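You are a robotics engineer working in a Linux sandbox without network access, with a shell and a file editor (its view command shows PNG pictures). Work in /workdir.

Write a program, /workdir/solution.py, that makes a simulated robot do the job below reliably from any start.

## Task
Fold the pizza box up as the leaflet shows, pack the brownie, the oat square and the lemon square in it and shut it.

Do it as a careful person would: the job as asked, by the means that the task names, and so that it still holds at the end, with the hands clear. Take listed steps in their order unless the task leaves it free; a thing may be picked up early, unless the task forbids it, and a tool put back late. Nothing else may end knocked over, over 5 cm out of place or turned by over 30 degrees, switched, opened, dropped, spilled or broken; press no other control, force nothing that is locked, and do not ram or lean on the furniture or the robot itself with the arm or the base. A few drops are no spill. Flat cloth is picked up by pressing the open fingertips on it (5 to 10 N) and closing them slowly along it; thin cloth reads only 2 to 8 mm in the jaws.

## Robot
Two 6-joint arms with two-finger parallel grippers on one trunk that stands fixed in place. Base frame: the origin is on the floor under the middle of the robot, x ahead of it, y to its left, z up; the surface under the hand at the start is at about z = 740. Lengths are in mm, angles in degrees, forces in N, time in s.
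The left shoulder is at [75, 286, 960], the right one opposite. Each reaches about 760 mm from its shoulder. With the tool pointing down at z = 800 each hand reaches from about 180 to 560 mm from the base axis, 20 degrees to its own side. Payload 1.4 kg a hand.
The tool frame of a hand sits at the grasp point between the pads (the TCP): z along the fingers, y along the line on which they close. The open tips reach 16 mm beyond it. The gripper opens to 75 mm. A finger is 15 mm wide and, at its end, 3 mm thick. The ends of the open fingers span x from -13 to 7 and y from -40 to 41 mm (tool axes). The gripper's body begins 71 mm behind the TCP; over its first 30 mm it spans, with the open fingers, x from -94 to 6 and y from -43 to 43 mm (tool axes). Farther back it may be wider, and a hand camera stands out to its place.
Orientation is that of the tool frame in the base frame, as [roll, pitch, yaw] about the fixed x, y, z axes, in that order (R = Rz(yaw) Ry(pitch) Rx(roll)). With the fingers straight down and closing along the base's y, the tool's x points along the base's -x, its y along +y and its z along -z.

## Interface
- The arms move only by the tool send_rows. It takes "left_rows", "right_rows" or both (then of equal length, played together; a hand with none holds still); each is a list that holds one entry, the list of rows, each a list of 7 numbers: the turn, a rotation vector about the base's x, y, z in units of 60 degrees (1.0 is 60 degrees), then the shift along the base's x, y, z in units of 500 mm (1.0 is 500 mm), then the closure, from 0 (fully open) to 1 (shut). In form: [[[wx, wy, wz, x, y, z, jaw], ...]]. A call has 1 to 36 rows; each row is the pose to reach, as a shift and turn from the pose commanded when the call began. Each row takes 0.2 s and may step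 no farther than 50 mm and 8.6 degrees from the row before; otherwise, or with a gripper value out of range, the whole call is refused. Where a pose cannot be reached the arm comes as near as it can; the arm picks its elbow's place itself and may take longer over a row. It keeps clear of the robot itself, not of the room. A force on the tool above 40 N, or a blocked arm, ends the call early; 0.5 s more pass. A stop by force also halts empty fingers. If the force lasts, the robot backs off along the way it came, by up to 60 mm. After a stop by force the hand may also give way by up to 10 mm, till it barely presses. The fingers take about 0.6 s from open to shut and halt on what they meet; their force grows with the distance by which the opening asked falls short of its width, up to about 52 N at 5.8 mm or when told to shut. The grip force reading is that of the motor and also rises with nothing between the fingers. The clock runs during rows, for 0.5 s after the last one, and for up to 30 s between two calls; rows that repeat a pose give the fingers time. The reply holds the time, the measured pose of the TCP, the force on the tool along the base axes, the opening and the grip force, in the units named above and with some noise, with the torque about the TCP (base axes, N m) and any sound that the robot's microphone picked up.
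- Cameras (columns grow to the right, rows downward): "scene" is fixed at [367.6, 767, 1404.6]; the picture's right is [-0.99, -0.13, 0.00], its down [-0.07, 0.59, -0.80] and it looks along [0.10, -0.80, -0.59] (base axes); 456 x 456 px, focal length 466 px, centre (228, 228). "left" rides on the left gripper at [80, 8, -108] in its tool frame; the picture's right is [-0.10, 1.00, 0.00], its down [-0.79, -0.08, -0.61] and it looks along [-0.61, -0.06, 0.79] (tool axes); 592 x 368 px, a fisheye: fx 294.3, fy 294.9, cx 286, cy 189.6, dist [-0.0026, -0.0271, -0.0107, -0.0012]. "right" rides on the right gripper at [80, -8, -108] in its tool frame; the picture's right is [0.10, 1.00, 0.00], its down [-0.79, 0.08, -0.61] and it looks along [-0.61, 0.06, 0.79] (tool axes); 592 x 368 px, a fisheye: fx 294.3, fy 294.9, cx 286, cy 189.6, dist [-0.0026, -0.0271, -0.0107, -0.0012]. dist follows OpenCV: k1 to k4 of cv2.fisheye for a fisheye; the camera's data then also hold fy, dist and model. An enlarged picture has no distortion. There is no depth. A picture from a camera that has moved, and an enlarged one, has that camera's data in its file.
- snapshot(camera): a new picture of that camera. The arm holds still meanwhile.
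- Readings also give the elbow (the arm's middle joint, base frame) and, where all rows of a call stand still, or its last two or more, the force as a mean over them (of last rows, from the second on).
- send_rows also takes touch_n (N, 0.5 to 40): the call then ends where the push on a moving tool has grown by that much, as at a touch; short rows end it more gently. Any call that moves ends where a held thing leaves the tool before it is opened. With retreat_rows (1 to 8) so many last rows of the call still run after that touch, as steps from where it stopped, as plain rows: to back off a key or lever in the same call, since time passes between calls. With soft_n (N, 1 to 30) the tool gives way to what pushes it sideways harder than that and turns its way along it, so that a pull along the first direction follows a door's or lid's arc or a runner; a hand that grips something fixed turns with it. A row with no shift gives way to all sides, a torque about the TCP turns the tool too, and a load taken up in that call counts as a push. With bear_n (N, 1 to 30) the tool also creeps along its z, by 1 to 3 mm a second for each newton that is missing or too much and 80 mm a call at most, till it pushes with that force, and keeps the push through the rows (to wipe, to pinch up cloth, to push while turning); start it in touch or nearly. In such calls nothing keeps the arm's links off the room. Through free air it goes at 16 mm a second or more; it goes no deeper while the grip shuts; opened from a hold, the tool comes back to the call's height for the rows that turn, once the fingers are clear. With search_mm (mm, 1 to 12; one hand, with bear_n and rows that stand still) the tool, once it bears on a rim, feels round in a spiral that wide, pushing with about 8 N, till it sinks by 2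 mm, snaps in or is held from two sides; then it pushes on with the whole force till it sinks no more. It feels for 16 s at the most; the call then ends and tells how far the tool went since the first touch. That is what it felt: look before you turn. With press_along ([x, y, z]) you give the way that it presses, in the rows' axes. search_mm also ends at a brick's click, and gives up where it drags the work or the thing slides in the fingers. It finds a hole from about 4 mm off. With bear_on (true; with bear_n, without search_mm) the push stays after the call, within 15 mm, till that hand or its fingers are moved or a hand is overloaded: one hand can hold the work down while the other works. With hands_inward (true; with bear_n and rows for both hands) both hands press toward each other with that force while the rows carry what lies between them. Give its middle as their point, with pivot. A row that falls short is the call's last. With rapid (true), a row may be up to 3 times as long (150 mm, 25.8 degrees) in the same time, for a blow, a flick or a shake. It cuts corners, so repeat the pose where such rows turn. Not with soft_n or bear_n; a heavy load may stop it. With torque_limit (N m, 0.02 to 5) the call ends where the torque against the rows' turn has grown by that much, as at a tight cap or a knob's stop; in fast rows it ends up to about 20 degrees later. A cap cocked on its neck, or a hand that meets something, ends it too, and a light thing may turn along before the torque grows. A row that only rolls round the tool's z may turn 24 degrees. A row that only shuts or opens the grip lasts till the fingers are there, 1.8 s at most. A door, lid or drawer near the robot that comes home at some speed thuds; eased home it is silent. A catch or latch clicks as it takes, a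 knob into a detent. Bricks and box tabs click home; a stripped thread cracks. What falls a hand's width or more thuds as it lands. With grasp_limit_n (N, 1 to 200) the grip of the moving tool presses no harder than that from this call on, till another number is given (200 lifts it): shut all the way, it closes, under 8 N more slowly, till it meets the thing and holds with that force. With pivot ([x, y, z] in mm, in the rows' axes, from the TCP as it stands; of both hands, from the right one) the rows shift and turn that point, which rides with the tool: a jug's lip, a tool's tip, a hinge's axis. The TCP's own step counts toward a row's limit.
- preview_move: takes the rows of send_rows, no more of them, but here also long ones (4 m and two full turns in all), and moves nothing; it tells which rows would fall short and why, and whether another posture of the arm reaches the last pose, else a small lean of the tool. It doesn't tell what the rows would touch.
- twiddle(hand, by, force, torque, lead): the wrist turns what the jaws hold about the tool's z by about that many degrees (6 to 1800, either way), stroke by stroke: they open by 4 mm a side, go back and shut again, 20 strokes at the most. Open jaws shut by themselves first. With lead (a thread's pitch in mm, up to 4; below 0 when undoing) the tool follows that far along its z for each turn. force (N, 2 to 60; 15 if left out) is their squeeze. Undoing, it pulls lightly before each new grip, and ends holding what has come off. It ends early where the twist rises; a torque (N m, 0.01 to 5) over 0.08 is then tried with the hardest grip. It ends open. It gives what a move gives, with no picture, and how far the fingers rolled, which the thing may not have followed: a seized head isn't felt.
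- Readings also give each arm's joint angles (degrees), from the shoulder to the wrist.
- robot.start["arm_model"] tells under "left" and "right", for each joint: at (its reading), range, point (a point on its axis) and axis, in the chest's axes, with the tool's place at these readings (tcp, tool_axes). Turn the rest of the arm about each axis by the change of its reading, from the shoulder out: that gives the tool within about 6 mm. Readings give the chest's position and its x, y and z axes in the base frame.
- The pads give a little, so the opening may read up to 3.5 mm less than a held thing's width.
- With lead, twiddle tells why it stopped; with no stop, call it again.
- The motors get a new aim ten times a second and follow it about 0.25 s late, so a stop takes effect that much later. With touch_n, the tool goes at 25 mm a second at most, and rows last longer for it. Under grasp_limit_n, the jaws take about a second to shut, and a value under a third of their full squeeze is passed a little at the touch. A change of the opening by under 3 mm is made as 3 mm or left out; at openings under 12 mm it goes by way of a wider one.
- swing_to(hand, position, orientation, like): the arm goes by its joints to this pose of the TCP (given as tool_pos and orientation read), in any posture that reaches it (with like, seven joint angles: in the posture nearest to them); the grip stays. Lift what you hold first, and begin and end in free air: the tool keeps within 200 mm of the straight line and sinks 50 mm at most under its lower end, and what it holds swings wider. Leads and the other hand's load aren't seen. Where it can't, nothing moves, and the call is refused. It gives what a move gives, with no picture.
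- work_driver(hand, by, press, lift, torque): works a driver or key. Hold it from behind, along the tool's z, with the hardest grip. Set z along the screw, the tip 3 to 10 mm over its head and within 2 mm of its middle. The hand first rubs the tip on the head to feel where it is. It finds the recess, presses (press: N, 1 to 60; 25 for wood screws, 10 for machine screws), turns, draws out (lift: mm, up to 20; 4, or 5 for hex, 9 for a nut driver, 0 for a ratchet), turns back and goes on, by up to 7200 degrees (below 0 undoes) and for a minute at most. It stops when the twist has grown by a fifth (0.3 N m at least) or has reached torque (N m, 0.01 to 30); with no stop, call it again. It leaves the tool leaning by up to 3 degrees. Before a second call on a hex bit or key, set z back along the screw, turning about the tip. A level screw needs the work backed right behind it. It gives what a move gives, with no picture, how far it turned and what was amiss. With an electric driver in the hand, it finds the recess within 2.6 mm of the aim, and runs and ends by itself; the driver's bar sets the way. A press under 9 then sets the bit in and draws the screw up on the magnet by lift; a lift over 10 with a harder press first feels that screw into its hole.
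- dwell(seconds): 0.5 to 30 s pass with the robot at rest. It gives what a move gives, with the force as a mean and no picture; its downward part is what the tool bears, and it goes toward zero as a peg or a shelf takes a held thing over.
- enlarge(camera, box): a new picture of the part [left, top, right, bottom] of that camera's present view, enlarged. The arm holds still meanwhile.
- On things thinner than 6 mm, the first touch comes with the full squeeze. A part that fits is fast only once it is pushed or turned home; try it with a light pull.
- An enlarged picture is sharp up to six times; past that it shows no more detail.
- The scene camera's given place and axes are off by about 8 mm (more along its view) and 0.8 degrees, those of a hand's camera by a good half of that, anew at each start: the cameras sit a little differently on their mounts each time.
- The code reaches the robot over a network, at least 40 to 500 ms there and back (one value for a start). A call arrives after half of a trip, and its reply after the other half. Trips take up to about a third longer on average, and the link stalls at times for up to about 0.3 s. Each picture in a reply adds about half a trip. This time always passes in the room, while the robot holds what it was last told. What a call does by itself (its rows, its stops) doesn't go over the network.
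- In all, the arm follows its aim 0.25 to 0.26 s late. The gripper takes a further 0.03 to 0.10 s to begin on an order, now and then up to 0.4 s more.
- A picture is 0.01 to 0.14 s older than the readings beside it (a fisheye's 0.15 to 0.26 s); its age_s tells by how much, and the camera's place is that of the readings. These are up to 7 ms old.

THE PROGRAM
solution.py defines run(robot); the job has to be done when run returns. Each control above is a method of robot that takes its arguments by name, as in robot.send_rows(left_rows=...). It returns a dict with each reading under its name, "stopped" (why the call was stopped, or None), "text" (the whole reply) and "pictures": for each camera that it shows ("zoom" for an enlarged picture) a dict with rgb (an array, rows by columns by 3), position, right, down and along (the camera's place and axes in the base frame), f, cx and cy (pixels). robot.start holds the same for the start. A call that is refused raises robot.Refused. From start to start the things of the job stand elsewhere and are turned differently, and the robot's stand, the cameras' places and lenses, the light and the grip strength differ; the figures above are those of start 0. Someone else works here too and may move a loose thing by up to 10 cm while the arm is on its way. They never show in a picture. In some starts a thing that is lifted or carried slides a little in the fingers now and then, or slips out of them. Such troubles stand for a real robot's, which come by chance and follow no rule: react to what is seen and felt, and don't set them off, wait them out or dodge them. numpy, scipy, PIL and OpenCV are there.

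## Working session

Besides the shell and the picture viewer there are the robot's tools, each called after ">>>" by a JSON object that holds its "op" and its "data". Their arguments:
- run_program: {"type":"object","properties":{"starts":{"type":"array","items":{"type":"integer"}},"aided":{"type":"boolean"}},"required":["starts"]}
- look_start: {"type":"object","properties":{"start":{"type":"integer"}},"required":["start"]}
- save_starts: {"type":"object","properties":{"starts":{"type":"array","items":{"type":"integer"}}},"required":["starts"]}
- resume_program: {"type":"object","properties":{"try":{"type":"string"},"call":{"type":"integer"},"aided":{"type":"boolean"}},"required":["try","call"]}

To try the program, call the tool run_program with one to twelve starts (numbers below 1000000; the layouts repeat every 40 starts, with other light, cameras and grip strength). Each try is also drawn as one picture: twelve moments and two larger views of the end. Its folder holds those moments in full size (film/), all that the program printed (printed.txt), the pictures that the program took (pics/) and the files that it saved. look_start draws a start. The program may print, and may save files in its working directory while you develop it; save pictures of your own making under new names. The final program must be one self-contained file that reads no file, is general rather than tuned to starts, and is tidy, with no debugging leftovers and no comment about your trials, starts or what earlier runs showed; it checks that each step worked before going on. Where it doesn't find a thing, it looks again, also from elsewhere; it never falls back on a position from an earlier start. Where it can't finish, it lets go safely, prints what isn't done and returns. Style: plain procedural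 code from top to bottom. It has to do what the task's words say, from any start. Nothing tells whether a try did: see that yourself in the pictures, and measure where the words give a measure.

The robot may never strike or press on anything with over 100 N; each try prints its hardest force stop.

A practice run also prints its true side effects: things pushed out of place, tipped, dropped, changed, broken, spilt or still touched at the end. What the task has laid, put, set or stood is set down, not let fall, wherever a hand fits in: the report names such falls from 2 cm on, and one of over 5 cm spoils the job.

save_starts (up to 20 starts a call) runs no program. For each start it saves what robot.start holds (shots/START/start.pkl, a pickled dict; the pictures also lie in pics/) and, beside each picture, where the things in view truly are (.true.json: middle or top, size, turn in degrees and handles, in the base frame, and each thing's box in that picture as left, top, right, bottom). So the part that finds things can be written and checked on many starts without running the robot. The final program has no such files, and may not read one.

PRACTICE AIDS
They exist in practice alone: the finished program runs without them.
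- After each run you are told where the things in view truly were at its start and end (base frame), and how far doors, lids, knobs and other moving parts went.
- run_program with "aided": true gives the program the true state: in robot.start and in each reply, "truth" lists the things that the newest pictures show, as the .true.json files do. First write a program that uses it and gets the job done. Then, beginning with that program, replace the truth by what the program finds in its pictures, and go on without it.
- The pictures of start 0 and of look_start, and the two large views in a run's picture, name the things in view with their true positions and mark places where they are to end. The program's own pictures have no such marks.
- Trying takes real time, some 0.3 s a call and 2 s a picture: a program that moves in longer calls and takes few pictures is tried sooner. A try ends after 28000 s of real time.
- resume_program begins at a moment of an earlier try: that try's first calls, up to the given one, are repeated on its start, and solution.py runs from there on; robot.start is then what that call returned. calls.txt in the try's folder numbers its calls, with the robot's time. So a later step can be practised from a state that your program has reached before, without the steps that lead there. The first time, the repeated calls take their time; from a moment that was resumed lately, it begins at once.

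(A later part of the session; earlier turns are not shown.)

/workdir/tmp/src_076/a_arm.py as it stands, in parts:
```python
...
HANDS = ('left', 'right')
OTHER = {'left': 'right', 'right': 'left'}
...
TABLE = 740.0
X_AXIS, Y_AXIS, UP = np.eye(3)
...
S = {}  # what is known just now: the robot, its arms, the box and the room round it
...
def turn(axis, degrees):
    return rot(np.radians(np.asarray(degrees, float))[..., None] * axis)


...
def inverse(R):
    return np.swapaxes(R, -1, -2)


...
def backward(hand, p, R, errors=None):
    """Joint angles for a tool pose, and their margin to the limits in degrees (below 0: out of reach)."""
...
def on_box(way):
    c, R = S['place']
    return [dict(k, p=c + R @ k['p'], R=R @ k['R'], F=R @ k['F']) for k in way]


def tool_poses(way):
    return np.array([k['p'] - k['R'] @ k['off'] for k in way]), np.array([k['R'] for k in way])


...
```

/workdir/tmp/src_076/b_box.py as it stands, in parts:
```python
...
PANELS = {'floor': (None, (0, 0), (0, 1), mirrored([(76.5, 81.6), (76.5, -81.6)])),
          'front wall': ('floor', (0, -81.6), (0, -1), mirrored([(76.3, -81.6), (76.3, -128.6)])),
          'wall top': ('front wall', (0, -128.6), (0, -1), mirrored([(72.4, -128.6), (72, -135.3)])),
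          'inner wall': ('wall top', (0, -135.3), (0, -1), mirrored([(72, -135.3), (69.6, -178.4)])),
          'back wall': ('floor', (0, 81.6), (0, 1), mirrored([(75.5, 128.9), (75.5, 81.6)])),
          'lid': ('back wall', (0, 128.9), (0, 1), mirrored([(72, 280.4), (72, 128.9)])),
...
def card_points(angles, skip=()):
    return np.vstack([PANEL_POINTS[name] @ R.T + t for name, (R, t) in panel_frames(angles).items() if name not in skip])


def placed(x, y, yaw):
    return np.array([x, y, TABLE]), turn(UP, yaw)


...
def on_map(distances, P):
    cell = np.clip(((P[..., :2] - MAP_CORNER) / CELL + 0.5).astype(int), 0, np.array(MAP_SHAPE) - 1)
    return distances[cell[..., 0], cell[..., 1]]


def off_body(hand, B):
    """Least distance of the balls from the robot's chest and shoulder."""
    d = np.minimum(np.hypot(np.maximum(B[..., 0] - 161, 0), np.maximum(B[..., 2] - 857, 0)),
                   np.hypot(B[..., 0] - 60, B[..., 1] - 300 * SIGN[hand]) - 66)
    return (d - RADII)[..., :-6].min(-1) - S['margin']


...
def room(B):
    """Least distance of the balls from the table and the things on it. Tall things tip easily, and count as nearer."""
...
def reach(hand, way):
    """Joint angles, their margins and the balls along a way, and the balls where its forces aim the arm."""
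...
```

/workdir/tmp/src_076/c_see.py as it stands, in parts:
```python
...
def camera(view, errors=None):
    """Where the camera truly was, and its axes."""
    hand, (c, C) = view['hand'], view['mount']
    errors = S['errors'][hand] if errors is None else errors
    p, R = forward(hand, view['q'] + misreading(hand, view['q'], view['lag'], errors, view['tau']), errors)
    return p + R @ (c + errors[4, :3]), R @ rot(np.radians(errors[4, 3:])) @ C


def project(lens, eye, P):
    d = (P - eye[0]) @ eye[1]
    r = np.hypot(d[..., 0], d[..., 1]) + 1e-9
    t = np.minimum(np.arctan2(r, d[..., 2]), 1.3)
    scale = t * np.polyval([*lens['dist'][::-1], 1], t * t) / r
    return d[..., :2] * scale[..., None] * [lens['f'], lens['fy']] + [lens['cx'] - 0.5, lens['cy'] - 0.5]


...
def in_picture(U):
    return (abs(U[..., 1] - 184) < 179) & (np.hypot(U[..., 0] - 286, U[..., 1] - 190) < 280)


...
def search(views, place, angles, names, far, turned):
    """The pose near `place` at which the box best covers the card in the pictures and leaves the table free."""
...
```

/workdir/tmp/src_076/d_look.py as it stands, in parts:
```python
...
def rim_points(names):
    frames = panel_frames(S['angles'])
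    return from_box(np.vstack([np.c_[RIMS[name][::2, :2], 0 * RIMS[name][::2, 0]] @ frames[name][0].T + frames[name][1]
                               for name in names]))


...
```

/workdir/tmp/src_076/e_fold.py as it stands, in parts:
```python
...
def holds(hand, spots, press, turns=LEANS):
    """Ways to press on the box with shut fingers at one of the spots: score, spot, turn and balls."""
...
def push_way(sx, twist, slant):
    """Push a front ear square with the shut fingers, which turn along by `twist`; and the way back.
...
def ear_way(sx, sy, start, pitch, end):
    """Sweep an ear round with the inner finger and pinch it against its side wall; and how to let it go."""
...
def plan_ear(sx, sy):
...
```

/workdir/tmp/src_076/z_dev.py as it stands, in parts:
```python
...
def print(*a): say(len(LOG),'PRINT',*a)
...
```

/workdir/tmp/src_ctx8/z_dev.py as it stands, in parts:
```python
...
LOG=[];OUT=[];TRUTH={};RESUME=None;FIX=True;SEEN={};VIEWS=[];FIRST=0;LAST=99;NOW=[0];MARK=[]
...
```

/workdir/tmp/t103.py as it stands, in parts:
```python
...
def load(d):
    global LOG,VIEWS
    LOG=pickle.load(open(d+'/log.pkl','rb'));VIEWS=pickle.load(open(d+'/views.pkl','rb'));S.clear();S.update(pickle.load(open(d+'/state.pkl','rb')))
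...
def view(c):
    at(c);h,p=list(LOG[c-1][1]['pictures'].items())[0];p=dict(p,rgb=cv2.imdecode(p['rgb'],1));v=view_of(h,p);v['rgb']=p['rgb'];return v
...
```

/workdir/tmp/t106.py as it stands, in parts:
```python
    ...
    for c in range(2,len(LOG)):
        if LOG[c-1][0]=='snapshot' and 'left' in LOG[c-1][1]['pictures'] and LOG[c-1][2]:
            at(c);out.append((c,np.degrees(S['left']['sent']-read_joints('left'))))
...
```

View /workdir/tmp/maps.png

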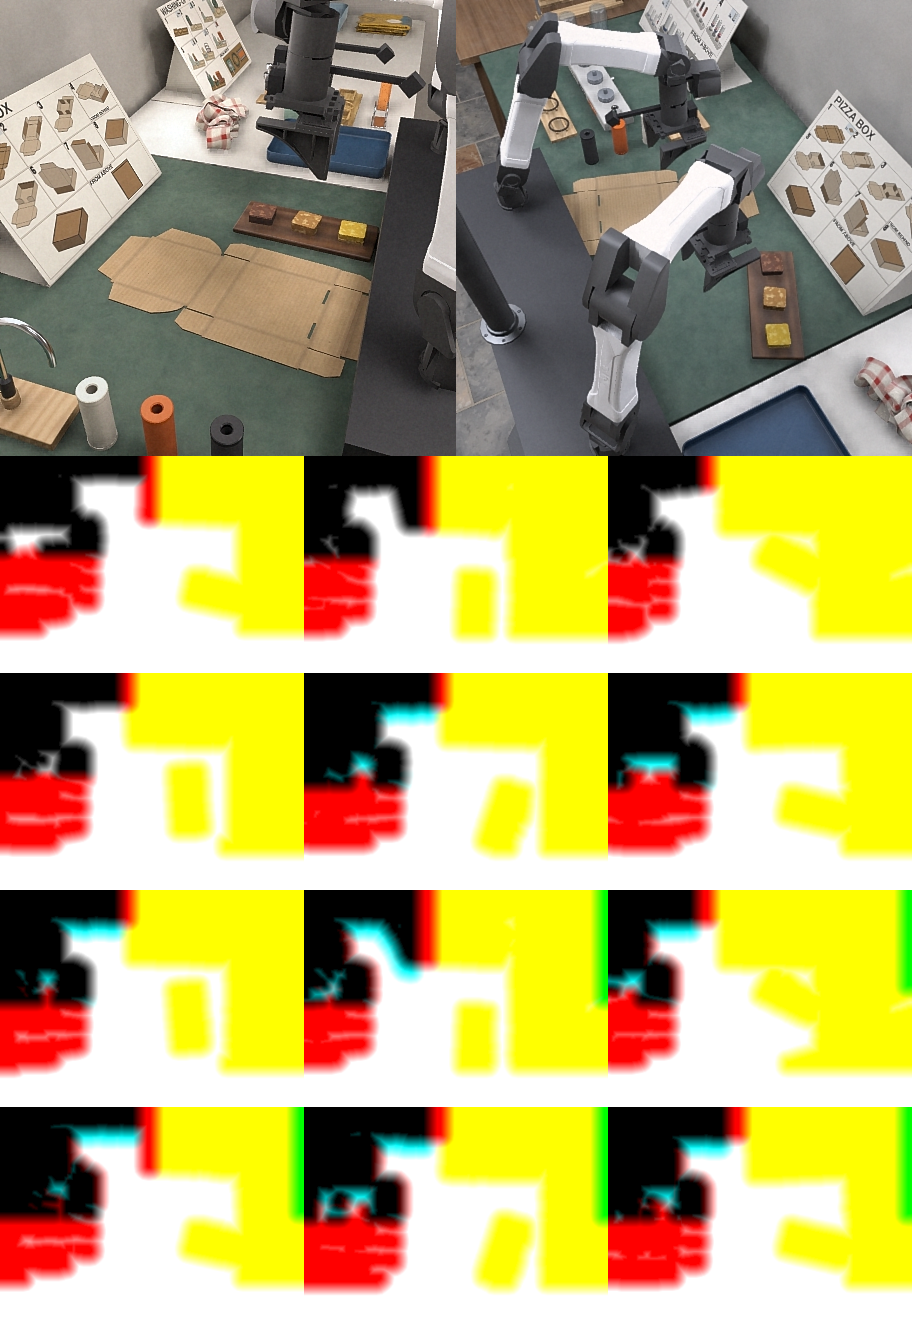

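```bash
cd /workdir && for r in 074_start93 074_start97 076_start213 076_start217; do echo $r; awk '/===== folding the ears/{f=1} /===== locking/{f=0} f' runs/$r/out.txt | grep -E 'planned|drag|=>' | sed -E 's/^[0-9]+ //; s/ cpu[0-9]+ t[0-9]+//' | tr '\n' ';' | cut -c1-700; echo; done
cat > tmp/t107.py <<'E'
exec(open('/workdir/tmp/t103.py').read().split("if __name__")[0])
np.set_printoptions(precision=1,suppress=True,linewidth=200)
def parts(hand,way):
    way=on_box(way);m=backward(hand,*tool_poses(way))[1].min()
    if m<0: return f'reach{m:.0f}'
    _,_,B,aimed=reach(hand,way);return f'm{m:.0f},room{room(B).min():.0f},body{off_body(hand,aimed).min():.0f}'
for s,sx,sy,spots in ((213,1,-1,[(340,128,-99),(355,188,-123),(340,98,-87)]),(217,-1,-1,[(370,220,-87),(415,220,-75),(355,160,-75),(340,235,-99)])):
    load(f'runs/076_start{s}');print(s,S['errors']['left'][5],S['errors']['right'][5])
    for spot in spots:
        S['place']=placed(*spot);print(spot)
        for hand in HANDS:
            print('  ',hand,'sweep',[parts(hand,sw[::2]+rel[-2:]) for p in (0,10,20) for sw,rel in [ear_way(sx,sy,40,p,166)]],'push',[parts(hand,push_way(sx,t,sl)[::3]) for t,sl in ((80,12),(60,0),(45,0),(32,0))],'holds',len(holds(OTHER[hand],[(-sx * x, -sy * y, 3) for x, y in product((0, 20, 38), (45, 68))],22)[0]))
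E
python3 tmp/t107.py | tr -d "'"
```

```text
074_start93
=> plan_ear -1 -1;drag 350,189,-95 -> 340,85,-87;planned left score 17 n21 340,91,-87;=> plan_ear -1 -1;planned left score 19 n1 343,94,-87;=> plan_ear -1 -1;planned left score 23 n1 343,95,-86;=> plan_ear 1 -1;drag 345,96,-86 -> 340,96,-99;drag 339,93,-98 -> 340,201,-75;planned right score -99 n136 341,203,-75;=> plan_ear -1 1;planned left score 16 n1 342,202,-75;=> plan_ear 1 1;drag 343,205,-75 -> 340,130,-99;planned right score 19 n3 341,129,-99;

074_start97
=> plan_ear -1 -1;drag 337,223,-107 -> 355,220,-87;drag 353,220,-88 -> 385,190,-75;planned left score -99 n85 387,198,-75;=> plan_ear 1 -1;drag 388,201,-75 -> 340,205,-87;planned right score 15 n17 341,202,-87;=> plan_ear -1 1;drag 341,201,-86 -> 370,175,-75;planned left score 26 n5 368,179,-75;=> plan_ear 1 1;drag 371,182,-76 -> 370,220,-87;drag 371,213,-87 -> 400,250,-87;planned left score 8 n55 401,252,-87;=> plan_ear 1 1;planned left score 24 n1 402,254,-87;

076_start213
=> plan_ear -1 -1;drag 343,134,-103 -> 355,160,-123;planned left score 34 n12 355,158,-122;=> plan_ear 1 -1;drag 357,158,-122 -> 340,130,-99;drag 339,133,-100 -> 340,115,-99;drag 343,120,-99 -> 340,130,-99;drag 340,129,-99 -> 340,115,-99;drag 339,120,-99 -> 340,130,-99;    p=old(ideal,pl,*a);say(len(LOG),'planned',p[0] if isinstance(p[0],str) else 'both',f'score {sc[-1]:.0f} n{len(sc)} cpu{time.process_time()-t:.0f} t{S["reply"]["time"]:.0f}',fm(spot_of(S['place'])));return p;

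076_start217
=> plan_ear -1 -1;drag 345,248,-110 -> 355,235,-87;drag 354,233,-88 -> 370,220,-87;drag 370,223,-88 -> 370,235,-87;drag 369,230,-88 -> 370,220,-87;drag 370,227,-87 -> 385,205,-75;    p=old(ideal,pl,*a);say(len(LOG),'planned',p[0] if isinstance(p[0],str) else 'both',f'score {sc[-1]:.0f} n{len(sc)} cpu{time.process_time()-t:.0f} t{S["reply"]["time"]:.0f}',fm(spot_of(S['place'])));return p;

213 [-1.5 -7.8 -3.2 -0.3 -1.3  0. ] [-18.    1.8   2.7  -0.3  -0.2   0. ]
(340, 128, -99)
   left sweep [m36,room44,body0, m43,room46,body-9, m35,room46,body-28] push [m30,room16,body2, m30,room16,body2, m30,room16,body2, m30,room19,body-3] holds 295
   right sweep [m38,room44,body4, m44,room46,body-15, m44,room46,body-28] push [reach-36, reach-14, m1,room16,body-3, m15,room19,body-5] holds 910
(355, 188, -123)
   left sweep [m26,room44,body-19, m18,room46,body-32, m10,room46,body-43] push [m17,room41,body-12, m19,room41,body-12, m21,room41,body-12, m22,room41,body-7] holds 221
   right sweep [m6,room44,body0, m4,room46,body-18, m0,room46,body-28] push [reach-58, reach-45, reach-30, reach-16] holds 920
(340, 98, -87)
   left sweep [m29,room5,body10, m35,room5,body-8, m38,room5,body-28] push [m21,room0,body12, m21,room0,body12, m21,room0,body2, m22,room0,body-2] holds 370
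   right sweep [m41,room5,body7, m51,room5,body-13, m45,room5,body-28] push [reach-18, m4,room0,body2, m19,room0,body-1, m32,room0,body-5] holds 898
217 [ 7.5 -1.  -5.1  0.1 -1.6  0. ] [ 4.   6.1 -3.1  0.  -0.7  0. ]
(370, 220, -87)
   left sweep [m24,room44,body-29, m16,room46,body-43, m8,room46,body-55] push [m16,room0,body11, m18,room0,body11, m19,room0,body11, m20,room2,body1] holds 90
   right sweep [reach-73, reach-68, reach-63] push [reach-105, reach-105, reach-105, reach-103] holds 938
(415, 220, -75)
   left sweep [m28,room44,body4, m20,room46,body-13, m12,room46,body-28] push [m15,room9,body46, m24,room9,body46, m24,room9,body46, m26,room20,body30] holds 35
   right sweep [reach-76, reach-64, reach-51] push [reach-99, reach-99, reach-99, reach-98] holds 815
(355, 160, -75)
   left sweep [m15,room44,body-6, m9,room46,body-43, m3,room46,body-78] push [reach-7, m11,room41,body-15, m11,room41,body-15, m14,room41,body-5] holds 255
   right sweep [reach-37, reach-25, reach-13] push [reach-61, reach-61, reach-61, reach-60] holds 951
(340, 235, -99)
   left sweep [m26,room25,body-4, m19,room23,body-13, m11,room27,body-28] push [m15,room-24,body-4, m18,room-24,body-4, m19,room-24,body-4, m19,room-11,body-16] holds 119
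   right sweep [reach-90, reach-89, reach-88] push [reach-117, reach-117, reach-117, reach-114] holds 926
```

```bash
cd /workdir && cat > tmp/t108.py <<'E'
exec(open('/workdir/tmp/t103.py').read().split("if __name__")[0])
import time
s=int(sys.argv[1]);load(f'runs/076_start{s}');sx,sy={213:(1,-1),217:(-1,-1)}[s]
P=card_points(S['angles'])[::4]
spots=np.array(list(product(range(325,461,10),range(40,281,15),range(-135,-38,8))),float)
Q = P[:, :2] @ inverse(turn(UP, spots[:, 2]))[:, :2, :2] + spots[:, None, :2]
things = [on_map(distances, Q) + 99 * (TABLE + P[:, 2] > top + 8) for distances, top in S['things']]
gap=np.min(things + [Q[..., 0] - 136], (0, 2));ok=gap>3;print(s,ok.sum(),(gap>=14).sum());t=time.time()
out=[]
for spot,g in list(zip(spots[ok],gap[ok])):
    S['place']=placed(*spot);p=plan_ear(sx,sy)
    if p[0]>0: out.append((p[0],f"{spot[0]:.0f},{spot[1]:.0f},{spot[2]:.0f} g{g:.0f}:{p[1][0]}{p[0]:.0f}"))
    if time.time()-t>75: print('cut at',spot);break
print(len(out),'; '.join(o[1] for o in sorted(out)[::-1][:45]),time.time()-t)
E
(python3 tmp/t108.py 213 > tmp/a.txt 2>&1 &); python3 tmp/t108.py 217; sleep 1; cat tmp/a.txt
```

```text
217 678 362
cut at [415.  40. -39.]
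93 335,190,-111 g8:l14; 345,190,-111 g4:l10; 415,40,-39 g14:r10; 375,100,-55 g26:l10; 395,85,-55 g4:l10; 385,100,-55 g16:l10; 385,85,-55 g11:l10; 375,85,-63 g6:l10; 375,115,-55 g32:l9; 395,100,-55 g8:l9; 385,115,-55 g22:l9; 375,100,-63 g11:l9; 375,130,-55 g36:l9; 395,115,-55 g13:l9; 375,115,-63 g12:l9; 385,130,-55 g31:l9; 365,115,-71 g4:l9; 375,130,-63 g17:l9; 385,190,-71 g20:l9; 375,145,-71 g8:l9; 375,145,-63 g26:l9; 385,130,-63 g9:l9; 385,175,-71 g12:l9; 375,160,-63 g28:l8; 385,160,-71 g4:l8; 385,145,-63 g14:l8; 395,130,-63 g4:l8; 395,175,-71 g4:l8; 385,160,-63 g23:l8; 385,85,-39 g36:r8; 395,145,-63 g8:l8; 395,85,-39 g36:r8; 375,160,-71 g9:l8; 365,130,-71 g11:l8; 365,130,-63 g23:l8; 365,115,-63 g20:l8; 385,70,-39 g52:r8; 365,100,-63 g18:l8; 405,70,-39 g37:r8; 395,70,-39 g46:r8; 365,85,-63 g16:l8; 385,55,-39 g46:r8; 405,55,-39 g26:r8; 395,55,-39 g38:r8; 365,70,-63 g4:l8 75.36754560470581
213 282 88
53 355,160,-55 g4:r35; 345,160,-55 g8:r35; 335,160,-55 g8:r29; 345,175,-63 g4:r28; 325,160,-55 g8:r24; 335,175,-63 g8:r20; 335,160,-63 g11:r20; 325,145,-63 g4:r14; 325,175,-63 g9:r14; 325,160,-63 g9:r14; 355,115,-87 g4:r12; 375,145,-127 g8:l12; 385,145,-127 g4:l12; 385,160,-127 g4:l11; 405,145,-135 g4:l10; 355,145,-55 g4:r10; 345,145,-55 g12:r10; 405,160,-135 g6:l10; 405,175,-135 g8:l10; 405,190,-135 g8:l10; 405,205,-135 g8:l10; 405,220,-135 g8:l10; 405,235,-135 g8:l9; 405,250,-135 g8:l9; 395,235,-135 g16:l9; 405,265,-135 g4:l9; 395,250,-135 g13:l9; 335,145,-55 g23:r9; 325,145,-55 g14:r9; 325,205,-71 g5:r7; 365,175,-119 g6:l7; 375,160,-127 g11:l7; 345,115,-87 g6:r7; 385,250,-135 g12:l7; 335,205,-71 g4:r6; 395,175,-135 g14:l6; 365,160,-119 g4:l5; 395,220,-135 g16:l5; 385,130,-127 g4:l4; 365,145,-119 g4:l4; 325,145,-39 g4:r4; 385,175,-127 g4:l3; 365,190,-119 g8:l3; 395,190,-135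 g16:l3; 355,145,-95 g4:r3 61.75774097442627
```

```bash
cd /workdir && sed -n '/===== shutting/,$p' runs/076_start224/out.txt | awk '$1>=628 && $1<=689' | grep '   \.' | cut -c1-110; echo; sed -n '/===== shutting/,$p' runs/076_start200/out.txt | grep -E '   \.|look' | head -60 | cut -c1-110
```

```text
634   . l -103,160,138 e-2,-3,-4 F2,5,-4 w36.0 r 95,155,140 e-3,-6,-3 F-3,9,-5 w35.7 | 
635   . l -89,160,138 e-2,-1,-2 F0,-0,-0 w36.0 r 81,155,140 e-2,-5,-3 F-1,3,-2 w35.7 | 
636   . l -83,156,140 e-1,-2,-4 F1,-2,1 w36.0 r 79,155,140 e-2,-4,-3 F-2,2,-2 w35.7 | 
637   . l -78,154,141 e1,-2,-4 F3,-3,2 w36.4 r 78,154,141 e-2,-3,-3 F-2,1,-0 w35.7 | 
638   . l -76,153,141 e2,-3,-3 F3,-2,2 w36.4 r 76,153,141 e2,-3,-3 F-3,-1,1 w35.7 | 
639   . l -74,153,141 e1,-3,-5 F4,-3,3 w36.4 r 74,153,141 e2,-3,-3 F-4,-1,1 w36.0 | 
640   . l -72,153,141 e1,-3,-5 F5,-1,3 w36.4 r 72,153,141 e2,-0,-1 F-5,-1,1 w36.0 | 
641   . l -72,153,141 e1,-2,-4 F6,-1,3 w36.4 r 72,153,141 e2,-0,-1 F-6,-1,1 w35.7 | 
642   . l -72,140,145 e2,-5,-3 F9,1,-2 w36.4 r 72,140,145 e1,1,1 F-9,1,-2 w36.0 | 
643   . l -72,121,148 e3,-6,-4 F9,1,-3 w36.4 r 72,121,148 e2,0,-1 F-9,1,-2 w36.0 | 
644   . l -72,100,151 e3,-4,-3 F8,0,-2 w36.4 r 72,100,151 e3,0,-3 F-9,1,-3 w35.7 | 
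645   . l -72,79,151 e4,-10,-4 F8,0,-3 w52.8 r 72,79,151 e3,1,-3 F-9,0,-3 w53.5 | 
646   . l -72,58,148 e19,-28,-2 F2,1,-1 w66.1 r 72,58,148 e-4,-0,-1 F-4,-2,-1 w66.1 | 
647   . l -132,30,173 e1,2,3 F-2,-2,1 w66.1 r 132,30,173 e2,1,1 F1,-1,0 w66.1 | 
656   . l -77,-30,29 e1,-1,-0 F0,-1,-6 w2.1 | 
657   . l -158,90,29 e1,-3,-2 F-0,1,0 w2.1 | 
658   . l -159,91,83 e1,1,2 F0,1,3 w30.1 | 
674   . l -101,136,148 e-4,-4,-5 F2,5,-4 w35.7 r 98,134,148 e1,-5,-3 F-3,6,-4 w36.0 | 
675   . l -87,136,148 e-14,-2,-6 F1,3,-2 w35.7 r 84,134,148 e14,-1,-8 F1,-2,1 w36.0 | 
676   . l -82,133,148 e-7,-1,-6 F-0,-3,2 w35.7 r 80,132,148 e9,-2,-7 F-0,-0,0 w36.0 | 
677   . l -78,131,149 e-1,-3,-4 F1,-4,3 w35.7 r 78,131,149 e5,-2,-5 F-1,0,-0 w36.0 | 
678   . l -76,131,149 e1,-4,-4 F3,-0,1 w35.7 r 76,131,149 e6,-1,-6 F-1,-4,3 w36.0 | 
679   . l -74,130,149 e2,-4,-4 F3,-2,3 w36.0 r 74,130,149 e5,-1,-5 F-3,-2,2 w36.0 | 
680   . l -72,130,149 e1,-4,-4 F6,-1,1 w36.0 r 72,130,149 e3,0,-4 F-4,-2,3 w36.0 | 
681   . l -72,130,149 e1,-4,-4 F6,-1,1 w36.0 r 72,130,149 e3,-0,-4 F-5,-2,2 w36.0 | 
682   . l -72,121,148 e1,-4,-3 F8,1,-2 w36.0 r 72,121,148 e2,-1,-3 F-9,1,-2 w36.8 | 
683   . l -72,102,150 e1,-2,-4 F8,0,-2 w36.0 r 72,102,150 e2,-4,-8 F-9,1,-2 w49.0 | 
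684   . l -72,83,151 e-11,2,-7 F13,2,-5 w51.4 r 72,83,151 e3,-19,-17 F-12,4,-5 w66.1 | 
685   . l -72,64,148 e-17,11,-3 F18,3,-9 w65.5 r 72,64,148 e4,-22,-13 F-16,5,-7 w65.8 | 
686   . l -126,31,179 e-1,-1,0 F-2,-2,2 w66.5 r 132,40,177 e1,1,1 F1,-1,0 w66.5 | 

551   . l -77,0,29 e-1,-1,-0 F0,-0,-4 w2.2 | 
552   . l -63,36,29 e-2,-4,-0 F1,0,-3 w2.2 | 
553   . l -64,35,84 e-1,0,-2 F0,-0,3 w30.1 | 
555 look l q0.70 422,120,-91 
561   . l -101,200,110 e1,1,-0 F0,1,-0 w35.8 r 102,201,109 e1,-1,-0 F-1,2,-2 w36.5 | 
562   . l -87,200,110 e-8,3,-1 F1,3,-3 w35.8 r 88,201,109 e9,3,-0 F-0,0,-0 w36.5 | 
563   . l -82,198,112 e-4,3,-3 F0,-1,1 w35.8 r 83,198,111 e3,2,1 F-1,0,-0 w36.5 | 
564   . l -78,197,113 e-0,0,-2 F2,-1,1 w35.8 r 78,197,113 e-4,-1,1 F-2,-0,0 w36.5 | 
565   . l -76,196,114 e-0,-3,-4 F3,-1,1 w35.8 r 76,196,114 e-3,-0,-2 F-2,-2,2 w36.8 | 
566   . l -74,196,114 e-1,-2,-1 F4,-1,2 w36.2 r 74,196,114 e-0,-2,-1 F-4,-1,2 w36.8 | 
567   . l -72,196,114 e-1,-1,-2 F5,-1,2 w36.2 r 72,196,114 e-0,-2,-2 F-5,-1,2 w36.8 | 
568   . l -72,196,114 e-1,-1,-2 F5,-1,2 w36.2 r 72,196,114 e-0,-2,-1 F-5,-1,2 w36.8 | 
569   . l -72,181,127 e-2,0,-2 F5,-0,2 w36.2 r 72,181,127 e-2,-2,-2 F-8,1,-0 w36.8 | 
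570   . l -72,157,141 e-2,2,-1 F5,-1,2 w36.2 r 72,157,141 e-2,-2,-1 F-8,2,-1 w36.8 | 
571   . l -72,134,149 e-2,3,1 F5,-2,1 w36.2 r 72,134,149 e-3,-3,1 F-8,1,-2 w36.8 | 
572   . l -72,110,153 e-3,2,0 F5,-3,0 w36.2 r 72,110,153 e-4,-3,3 F-7,0,-2 w36.8 | 
573   . l -72,83,155 e-3,-3,-11 F5,-3,0 w36.2 r 72,83,155 e-4,-2,4 F-7,1,-3 w36.8 | 
574   . l -72,56,151 e-3,-5,-11 F8,1,-2 w55.0 r 72,56,151 e-3,-4,2 F-8,2,-3 w55.0 | 
575   . l -72,29,143 e-2,-5,-8 F7,1,-1 w65.3 r 72,29,143 e-2,2,5 F-7,-1,-2 w65.3 | 
576   . l -72,2,131 e-2,5,4 F6,-1,-1 w65.3 r 72,2,131 e-2,14,17 F-5,-4,-2 w65.3 | 
577   . l -72,-12,115 e3,-11,-7 F7,1,-3 w65.0 r 72,-12,115 e-4,8,14 F-5,-2,-1 w65.3 | 
578   . l -72,-23,96 e9,-16,-1 F3,1,-1 w58.2 r 72,-23,96 e-11,-0,12 F-2,-1,-1 w58.2 | 
579   . l -126,-42,136 e-0,-0,-1 F-1,-1,2 w61.4 r 132,-38,129 e2,2,-0 F1,-1,0 w58.2 | 
582 look l q0.75 391,130,-92 bw34 l12 llw59 rlw56 lf104
585   . l -77,0,29 e-0,-1,0 F-0,0,-5 w2.2 | 
586   . l -64,33,29 e-2,-4,-1 F0,0,-2 w2.2 | 
587   . l -64,33,84 e1,-1,0 F-0,0,3 w30.1 | 
589 look l q0.67 426,121,-91 
595   . l -100,192,118 e1,-1,-2 F-0,-0,0 w35.8 r 103,193,117 e2,-1,-3 F-0,1,-1 w35.8 | 
596   . l -86,192,118 e-16,-1,-7 F1,4,-3 w35.8 r 89,193,117 e16,2,-7 F1,-2,1 w35.8 | 
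597   . l -82,190,120 e-9,2,-4 F0,-1,1 w35.8 r 83,190,119 e9,-0,-5 F-0,-1,0 w35.8 | 
598   . l -78,189,121 e-4,-1,-5 F1,-1,1 w36.2 r 78,189,121 e2,-2,-3 F-1,-1,1 w36.2 | 
599   . l -76,188,121 e-0,-4,-5 F2,-1,2 w36.2 r 76,188,121 e-1,-2,-3 F-2,-2,2 w36.2 | 
600   . l -74,188,122 e-3,-4,-5 F4,-1,2 w36.2 r 74,188,122 e-1,-1,-2 F-3,-2,2 w36.2 | 
601   . l -72,188,122 e-2,-2,-3 F5,-1,2 w36.2 r 72,188,122 e-1,-1,-1 F-4,-1,2 w36.2 | 
602   . l -72,188,122 e-2,-2,-3 F5,-1,2 w36.2 r 72,188,122 e-1,-1,-1 F-4,-1,2 w36.2 | 
603   . l -72,172,133 e-2,2,-2 F5,-1,2 w36.2 r 72,172,133 e-3,1,1 F-8,2,-1 w36.2 | 
604   . l -72,149,145 e-2,1,-1 F4,-2,2 w36.2 r 72,149,145 e-3,-2,1 F-8,2,-1 w36.2 | 
605   . l -72,126,152 e-3,2,0 F4,-2,0 w36.5 r 72,126,152 e-3,-3,1 F-8,2,-2 w36.2 | 
606   . l -72,102,155 e-3,3,-1 F4,-3,0 w36.5 r 72,102,155 e-3,-3,0 F-8,2,-2 w36.2 | 
607   . l -72,76,155 e-4,2,-2 F5,-2,-1 w36.2 r 72,76,155 e-2,-4,-2 F-7,1,-3 w36.2 | 
608   . l -72,50,151 e-2,-6,-11 F8,2,-2 w60.5 r 72,50,151 e-2,-8,-7 F-5,-0,-2 w59.8 | 
609   . l -72,24,142 e-1,-3,-5 F6,0,-2 w65.9 r 72,24,142 e-1,-0,0 F-5,-2,-1 w66.2 | 
610   . l -72,1,130 e-0,-1,0 F6,-1,-1 w65.6 r 72,1,130 e-0,7,9 F-6,-3,-1 w66.2 | 
611   . l -72,-13,113 e5,-13,-7 F6,1,-2 w65.6 r 72,-13,113 e-4,7,12 F-3,-3,-0 w66.2 | 
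612   . l -72,-23,95 e7,-13,-3 F1,-0,1 w59.8 r 72,-23,95 e-11,-1,15 F-1,-1,-1 w57.3 | 
613   . l -72,-30,75 e11,-13,-0 F0,0,-0 w35.2 r 72,-30,75 e-12,-13,2 F1,-0,1 w30.4 | 
614   . l -126,-43,118 e0,-1,-0 F-2,-1,2 w32.3 r 132,-41,110 e1,1,-1 F1,-1,1 w30.4 | 
617 look l q0.76 406,136,-97 bw38 l12 llw60 rlw56 lf106
620   . l -77,0,29 e-2,1,1 F-0,0,-6 w2.2 | 
621   . l -58,13,29 e-3,-4,0 F0,0,-3 w2.2 | 
622   . l -59,13,84 e1,0,0 F-0,0,2 w30.1 | 
624 look l q0.65 425,123,-91 
630   . l -100,185,124 e-0,-1,-1 F0,1,-0 w35.8 r 102,186,123 e3,-2,-0 F-0,1,-1 w35.8 | 
631   . l -86,185,124 e-1,-1,-2 F1,4,-3 w35.8 r 88,186,123 e-0,-1,1 F0,-1,1 w35.8 | 
632   . l -81,183,126 e-2,2,-2 F1,0,-0 w36.2 r 82,183,125 e-0,-0,-1 F-1,-1,0 w36.2 | 
633   . l -78,182,127 e0,1,-2 F2,-2,1 w36.2 r 78,182,127 e-4,-1,0 F-3,-0,0 w36.2 | 
634   . l -76,181,127 e-1,-2,-4 F3,-2,2 w36.2 r 76,181,127 e-2,-2,-3 F-3,-2,2 w36.2 | 
635   . l -74,181,127 e-1,-2,-4 F4,-1,2 w36.5 r 74,181,127 e-3,-2,-1 F-4,-2,2 w36.5 | 
636   . l -72,181,127 e-1,-2,-3 F5,-1,2 w36.5 r 72,181,127 e-3,-3,-1 F-5,-1,1 w36.2 | 
```

```bash
cd /workdir && cat > tmp/t109.py <<'E'
exec(open('/workdir/tmp/t103.py').read().split("if __name__")[0])
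ims=[]
for a in sys.argv[1:]:
    s,c=map(int,a.split(':'));load(f'runs/076_start{s}')
    while LOG[c-1][0]!='snapshot': c-=1
    v=view(c);im=v['rgb'][...,::-1].copy();U=project(v['lens'],camera(v),rim_points(PANELS))
    for u in U[in_picture(U)]: cv2.circle(im,tuple(int(x) for x in u),1,(0,0,255),-1)
    cv2.putText(im,f"{s}:{c} bw{S['angles']['back wall']:.0f} l{S['angles']['lid']:.0f}",(5,20),0,.6,(0,255,255),2);ims.append(im)
ims+=[0*ims[0]]*(len(ims)%2)
cv2.imwrite('tmp/v.png',np.vstack([np.hstack(ims[i:i+2]) for i in range(0,len(ims),2)]))
E
python3 tmp/t109.py 224:564 224:595 224:597 224:620 200:558 200:560
```

```text
(no output)
```

View /workdir/tmp/v.png

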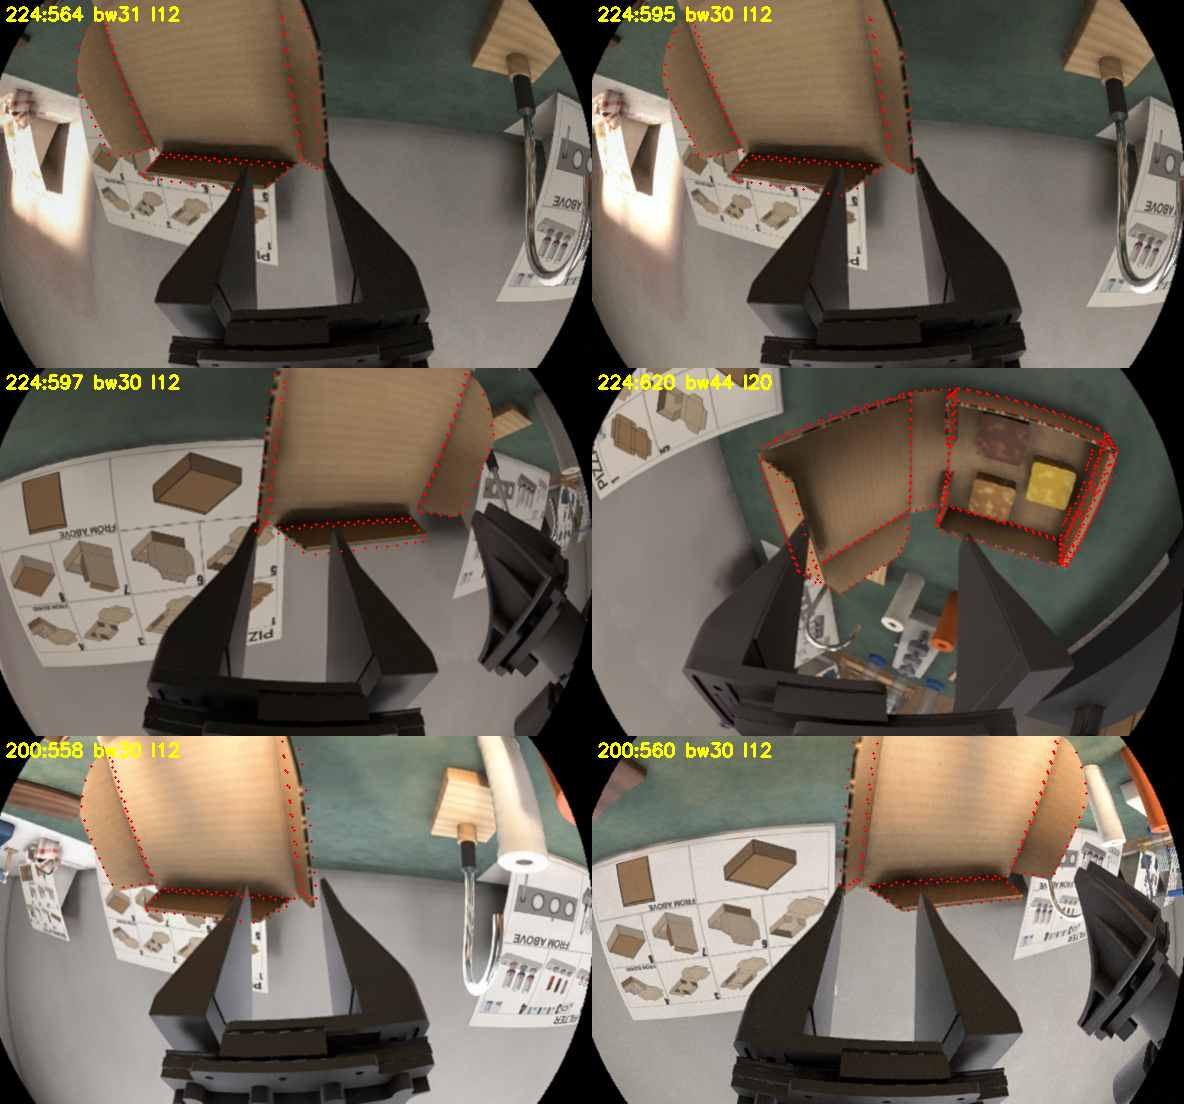

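View /workdir/runs/076_start229/film.png

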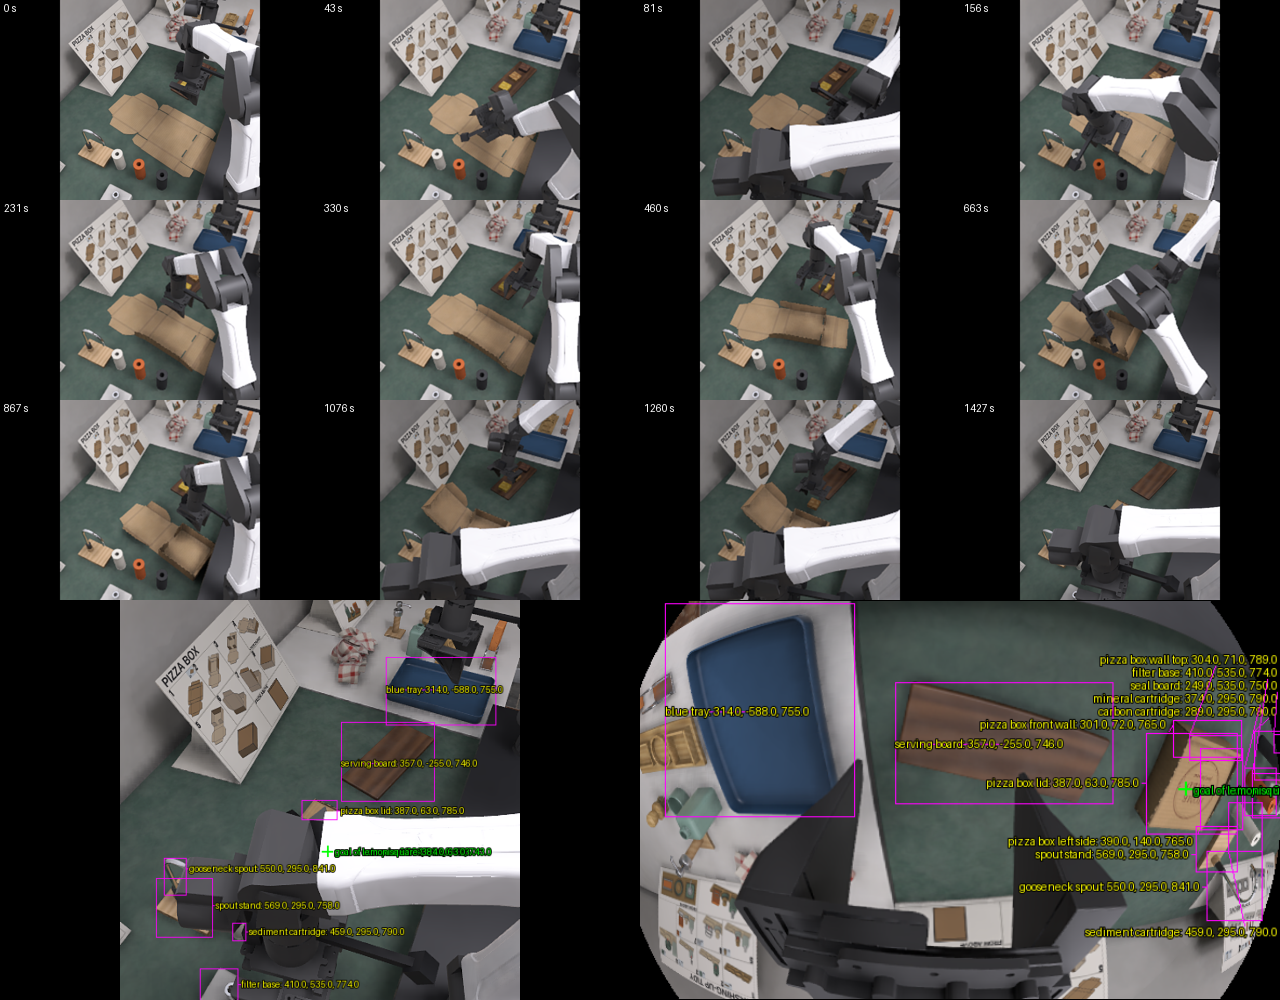

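```bash
cd /workdir && cat > tmp/t110.py <<'E'
import glob,re
for f in sorted(glob.glob('runs/07[4-6]_start*/out.txt')):
    L=open(f).read().split('\n')
    last='';rows=[];on=False;name=f.split('/')[1].replace('_start',':');sh=False;raise_=''
    for l in L:
        if '===== shutting' in l: sh=True
        m=re.search(r'look.* (bw\S+ l\S+)( llw\S+ rlw\S+)?',l)
        if on and ' look' in l:
            if len(rows)>10:
                k=[r for r in rows if re.search(r'l -72,-?\d+,\d+',r)]
                def pick(y):
                    r=min(k,key=lambda r:abs(int(re.search(r'l -72,(-?\d+)',r)[1])-y));g=re.findall(r'e(\S+) F(-?\d+)',r);return f'{g[0][0]}|{g[1][0]} F{g[0][1]}/{g[1][1]}'
                print(name,'OK ' if re.search(r'bw(8|9)\d',l) else 'BAD',where,last,' :: ',pick(110),' : ',pick(28),' : ',pick(2),'->',m[1] if m else '')
            on=False
        if m: last=m[1]+(m[2] or '')
        if sh and 'planned both' in l: on=True;rows=[];where=l.split()[-1]
        if on and '   . l' in l and ' r ' in l: rows.append(l)
E
python3 tmp/t110.py | cut -c1-190
```

```text
074:60 BAD 375,29,-90 bw20/18 l4/6  ::  -0,0,2|-8,-8,1 F8/-9  :  1,2,6|-9,-6,7 F8/-6  :  2,-6,-0|-8,-12,2 F5/-4 -> bw44/25 l15/26
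074:60 OK  376,86,-90 bw22/25 l32/26  ::  -0,-4,-3|-4,-7,-4 F5/-8  :  -0,-4,-4|-3,-5,-2 F8/-6  :  -0,-4,-1|-3,-5,-1 F8/-6 -> bw84/83 l40/67
074:62 OK  368,75,-90 bw32/34 l12/9  ::  -1,1,-0|-5,-2,2 F7/-7  :  -0,-2,-0|-2,-4,-0 F8/-4  :  -0,-2,0|-2,-3,0 F8/-8 -> bw90/89 l72/72
074:65 OK  362,122,-91 bw36/35 l8/9  ::  3,-2,1|-5,-5,-1 F4/-8  :  3,-5,-2|-4,-5,1 F7/-8  :  4,-5,-0|-2,-6,1 F7/-6 -> bw86/84 l67/66
074:70 OK  363,120,-90 bw35/34 l8/8  ::  2,-0,-0|-4,-4,1 F4/-8  :  2,-7,-3|-2,-6,-3 F7/-6  :  3,-5,-1|-0,-7,-4 F8/-3 -> bw90/88 l71/71
074:73 OK  381,150,-91 bw35/34 l8/9  ::  2,-4,-2|-3,-2,-0 F4/-5  :  3,-7,-4|-0,-2,-3 F4/-2  :  4,-8,-1|1,-3,-2 F5/-3 -> bw90/90 l71/71
074:79 OK  371,168,-101 bw37/36 l8/10  ::  0,-1,2|-1,-1,0 F5/-6  :  2,-4,-0|1,-2,-3 F4/-1  :  3,-5,1|1,-4,-3 F7/-0 -> bw91/77 l71/71
074:83 OK  354,196,-89 bw36/38 l12/9  ::  1,0,1|-2,1,2 F5/-9  :  2,-3,2|-1,-1,1 F5/-4  :  4,-6,-0|1,-5,-3 F8/-4 -> bw82 lbe89
074:88 OK  378,149,-90 bw36/35 l8/9  ::  0,-1,1|-1,-0,-0 F6/-7  :  3,-7,-6|2,2,-2 F4/-6  :  2,-8,-5|3,-1,-3 F6/-3 -> bw92/90 l71/71
074:93 OK  366,149,-89 bw36/34 l8/10  ::  2,-2,0|-0,-2,-1 F6/-10  :  2,-3,-1|-1,-1,-0 F5/-7  :  3,-7,-2|1,-6,-2 F7/-4 -> bw90/90 l72/71
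074:97 OK  365,157,-90 bw31/34 l14/9  ::  1,-0,1|-2,0,3 F5/-7  :  -1,1,0|-3,-1,0 F5/-4  :  0,0,1|-1,0,1 F5/-4 -> bw91/90 l70/71
074:99 OK  361,123,-90 bw31/33 l12/8  ::  -1,2,3|-3,-4,-1 F4/-7  :  0,-1,-0|-1,-5,-3 F8/-4  :  1,-1,1|-0,-4,-2 F6/-4 -> bw86/84 l70/70
075:106 OK  425,121,-90 bw36/35 l8/9  ::  -1,-2,-1|-4,-3,2 F5/-8  :  1,-8,-7|-2,-2,-3 F7/-6  :  2,-5,-3|0,-2,-2 F6/-4 -> bw92/90 l70/70
075:108 OK  374,153,-90 bw36/37 l12/10  ::  3,-0,3|-1,-3,1 F3/-7  :  4,-4,0|-2,-4,0 F4/-6  :  4,-1,4|-0,-4,1 F6/-7 -> bw90/90 l71/71
075:116 OK  365,152,-91 bw36/35 l8/9  ::  0,-1,-0|-2,-2,-1 F5/-6  :  1,-4,-3|0,-4,-4 F6/-3  :  2,-4,-1|3,-4,-5 F7/-3 -> bw90/90 l71/71
075:123 OK  361,152,-90 bw35/36 l12/10  ::  -1,0,1|-5,-3,1 F4/-7  :  1,-4,-2|-4,-7,-2 F3/-3  :  2,-3,-1|-3,-8,-2 F4/-5 -> bw90/89 l73/73
075:126 OK  370,151,-90 bw37/36 l8/9  ::  1,-0,1|-2,-1,0 F4/-6  :  2,-7,-5|-0,-3,-3 F4/-4  :  3,-6,-2|1,-3,-2 F6/-2 -> bw90/68 l70/69
075:129 OK  379,146,-102 bw36/35 l8/9  ::  -2,1,1|-5,-5,0 F4/-5  :  -1,-3,-3|-0,-11,-9 F4/-2  :  -1,2,2|1,-10,-7 F5/-2 -> bw91/90 l69/68
075:132 BAD 350,62,-90 bw30/35 l12/4  ::  6,-3,0|-0,3,0 F8/-8  :  6,-5,1|-0,2,1 F4/-3  :  6,9,11|-2,9,12 F1/-3 -> bw33/37 l8/4
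075:132 OK  352,61,-91 bw34/37 l8/4  ::  0,1,-0|-8,-5,4 F9/-8  :  1,-4,-3|-4,-3,0 F8/-5  :  1,-5,-3|-3,-6,-3 F4/-3 -> bw90/87 l71/69
075:134 OK  371,146,-91 bw36/35 l8/8  ::  -1,3,3|-2,-1,2 F5/-8  :  1,-2,-0|-1,-1,-1 F5/-5  :  1,-3,1|1,-3,-2 F6/-3 -> bw90/90 l72/71
075:138 BAD 418,157,-90 bw25/25 l27/28  ::  -1,-4,-7|-1,-4,-7 F5/-9  :  1,-9,-7|2,-2,-6 F5/-6  :  1,-6,-4|1,1,-2 F5/-5 -> bw19 l28
075:138 BAD 428,155,-90 bw19 l28  ::  -1,-7,-9|-1,-5,-8 F5/-9  :  2,-12,-11|1,-4,-8 F5/-6  :  1,-8,-5|1,-1,-4 F4/-6 -> bw19/19 l30/29
075:138 BAD 422,155,-90 bw19/19 l30/29  ::  -0,-5,-8|-0,-4,-7 F6/-9  :  4,-12,-8|3,-1,-7 F5/-6  :  2,-6,-1|1,5,1 F5/-5 -> bw6/21 l12/32
075:138 BAD 428,153,-90 bw24/22 l30/32  ::  2,-9,-10|1,-3,-10 F5/-8  :  2,-11,-7|2,-1,-6 F4/-6  :  2,-4,-2|1,1,-1 F4/-5 -> bw36/21 l69/32
075:138 BAD 427,151,-90 bw23/21 l29/32  ::  1,-7,-10|-1,-4,-8 F5/-8  :  3,-13,-9|2,-2,-6 F4/-6  :  2,-5,-0|0,3,3 F5/-6 -> bw23/20 l29/32
075:138 BAD 427,155,-90 bw23/20 l29/32  ::  -0,-6,-10|-0,-2,-7 F6/-9  :  3,-12,-8|2,-0,-6 F4/-4  :  1,-6,-2|0,2,-1 F5/-5 -> bw12/21 l29/32
075:139 OK  381,93,-90 bw34/34 l8/8  ::  1,2,0|-3,-3,1 F7/-7  :  -0,-5,-6|-1,-5,-4 F6/-6  :  0,-2,-1|1,-3,-1 F5/-5 -> bw91/90 l71/71
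076:200 BAD 422,120,-91 bw31 l12  ::  -3,2,0|-4,-3,3 F5/-7  :  -2,-5,-8|-2,2,5 F7/-7  :  -2,5,4|-2,14,17 F6/-5 -> bw34 l12
076:200 BAD 426,121,-91 bw34 l12 llw59 rlw56  ::  -3,3,-1|-3,-3,0 F4/-8  :  -1,-3,-5|-1,-0,0 F6/-5  :  -0,-1,0|-0,7,9 F6/-6 -> bw38 l12
076:200 OK  425,123,-91 bw38 l12 llw60 rlw56  ::  -2,3,1|-4,-3,1 F5/-8  :  -1,-1,-3|-2,-7,-4 F6/-6  :  -1,-0,-1|-1,-8,-5 F7/-5 -> bw90 l71
076:202 OK  380,149,-90 bw36 l8  ::  -1,-1,-0|-4,-4,2 F5/-6  :  2,-4,-1|-2,-3,-0 F6/-5  :  3,-7,-1|-1,-6,-1 F7/-4 -> bw90 l71
076:205 OK  378,121,-102 bw36 l8  ::  1,-2,-1|-5,-7,-1 F5/-6  :  2,-4,-1|-3,-9,-1 F5/-6  :  2,-2,2|-1,-8,-0 F7/-6 -> bw89 l72
076:207 OK  369,150,-89 bw36 l8  ::  1,1,2|-1,0,1 F4/-7  :  5,-7,-3|1,0,-3 F5/-5  :  5,-7,-2|3,-1,-5 F6/-3 -> bw90 l72
076:218 BAD 429,155,-90 bw32 l17 llw58 rlw57  ::  -4,13,-5|-3,-8,-4 F3/-7  :  0,10,-5|-2,2,2 F3/-4  :  0,25,6|-1,12,14 F2/-4 -> bw39 l8
076:218 BAD 428,152,-88 bw41 l12 llw59 rlw58  ::  -4,12,-9|-6,-6,-1 F3/-7  :  2,13,-5|-1,4,6 F1/-4  :  1,26,7|-4,8,13 F2/-2 -> bw38 l13
076:218 BAD 436,152,-90 bw39 l12 llw59 rlw58  ::  -2,10,-9|-7,-7,0 F4/-7  :  3,10,-5|-3,3,6 F2/-5  :  4,21,5|-6,7,15 F2/-3 -> bw39 l13
076:218 BAD 435,155,-89 bw38 l14 llw55 rlw60  ::  -2,12,-8|-2,-2,0 F3/-7  :  9,-1,-7|0,10,9 F1/-3  :  10,4,0|-1,18,19 F1/-1 -> bw36 l15
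076:222 OK  366,65,-89 bw36 l8  ::  3,-2,-2|-1,0,1 F8/-9  :  3,-8,-4|1,-3,-3 F7/-7  :  3,-7,-4|3,-3,-3 F4/-4 -> bw90 l72
076:224 BAD 362,48,-90 bw30 l12 llw50 rlw63  ::  5,0,4|2,3,2 F8/-8  :  5,-5,1|1,-2,-1 F6/-8  :  7,-7,2|2,-5,-4 F6/-7 -> bw44 l20
076:224 BAD 375,31,-83 bw39 l25 llw54 rlw68  ::  3,-4,-3|3,0,-3 F8/-9  :  19,-28,-2|-4,-0,-1 F2/-4  :  19,-28,-2|-4,-0,-1 F2/-4 -> bw49 l25
076:224 BAD 369,87,-89 bw45 l29 llw58 rlw64  ::  1,-2,-4|2,-4,-8 F8/-9  :  -17,11,-3|4,-22,-13 F18/-16  :  -17,11,-3|4,-22,-13 F18/-16 -> bw48 l25
076:229 OK  366,53,-91 bw31 l12  ::  2,1,0|-5,-2,1 F7/-7  :  3,-7,-3|-3,-6,-2 F6/-6  :  4,-5,-1|-2,-7,-2 F4/-6 -> bw85 l67
076:231 OK  347,166,-90 bw35 l12  ::  0,-0,2|-1,0,-0 F4/-7  :  0,-0,-1|1,-2,-4 F6/-4  :  2,-3,0|2,-3,-3 F7/-5 -> bw90 l71
076:235 OK  364,95,-90 bw34 l10 llw59 rlw58  ::  -0,1,3|-3,-3,-1 F4/-6  :  1,-3,-4|0,-5,-6 F6/-5  :  0,-1,-0|1,-6,-3 F6/-4 -> bw90 l68
```

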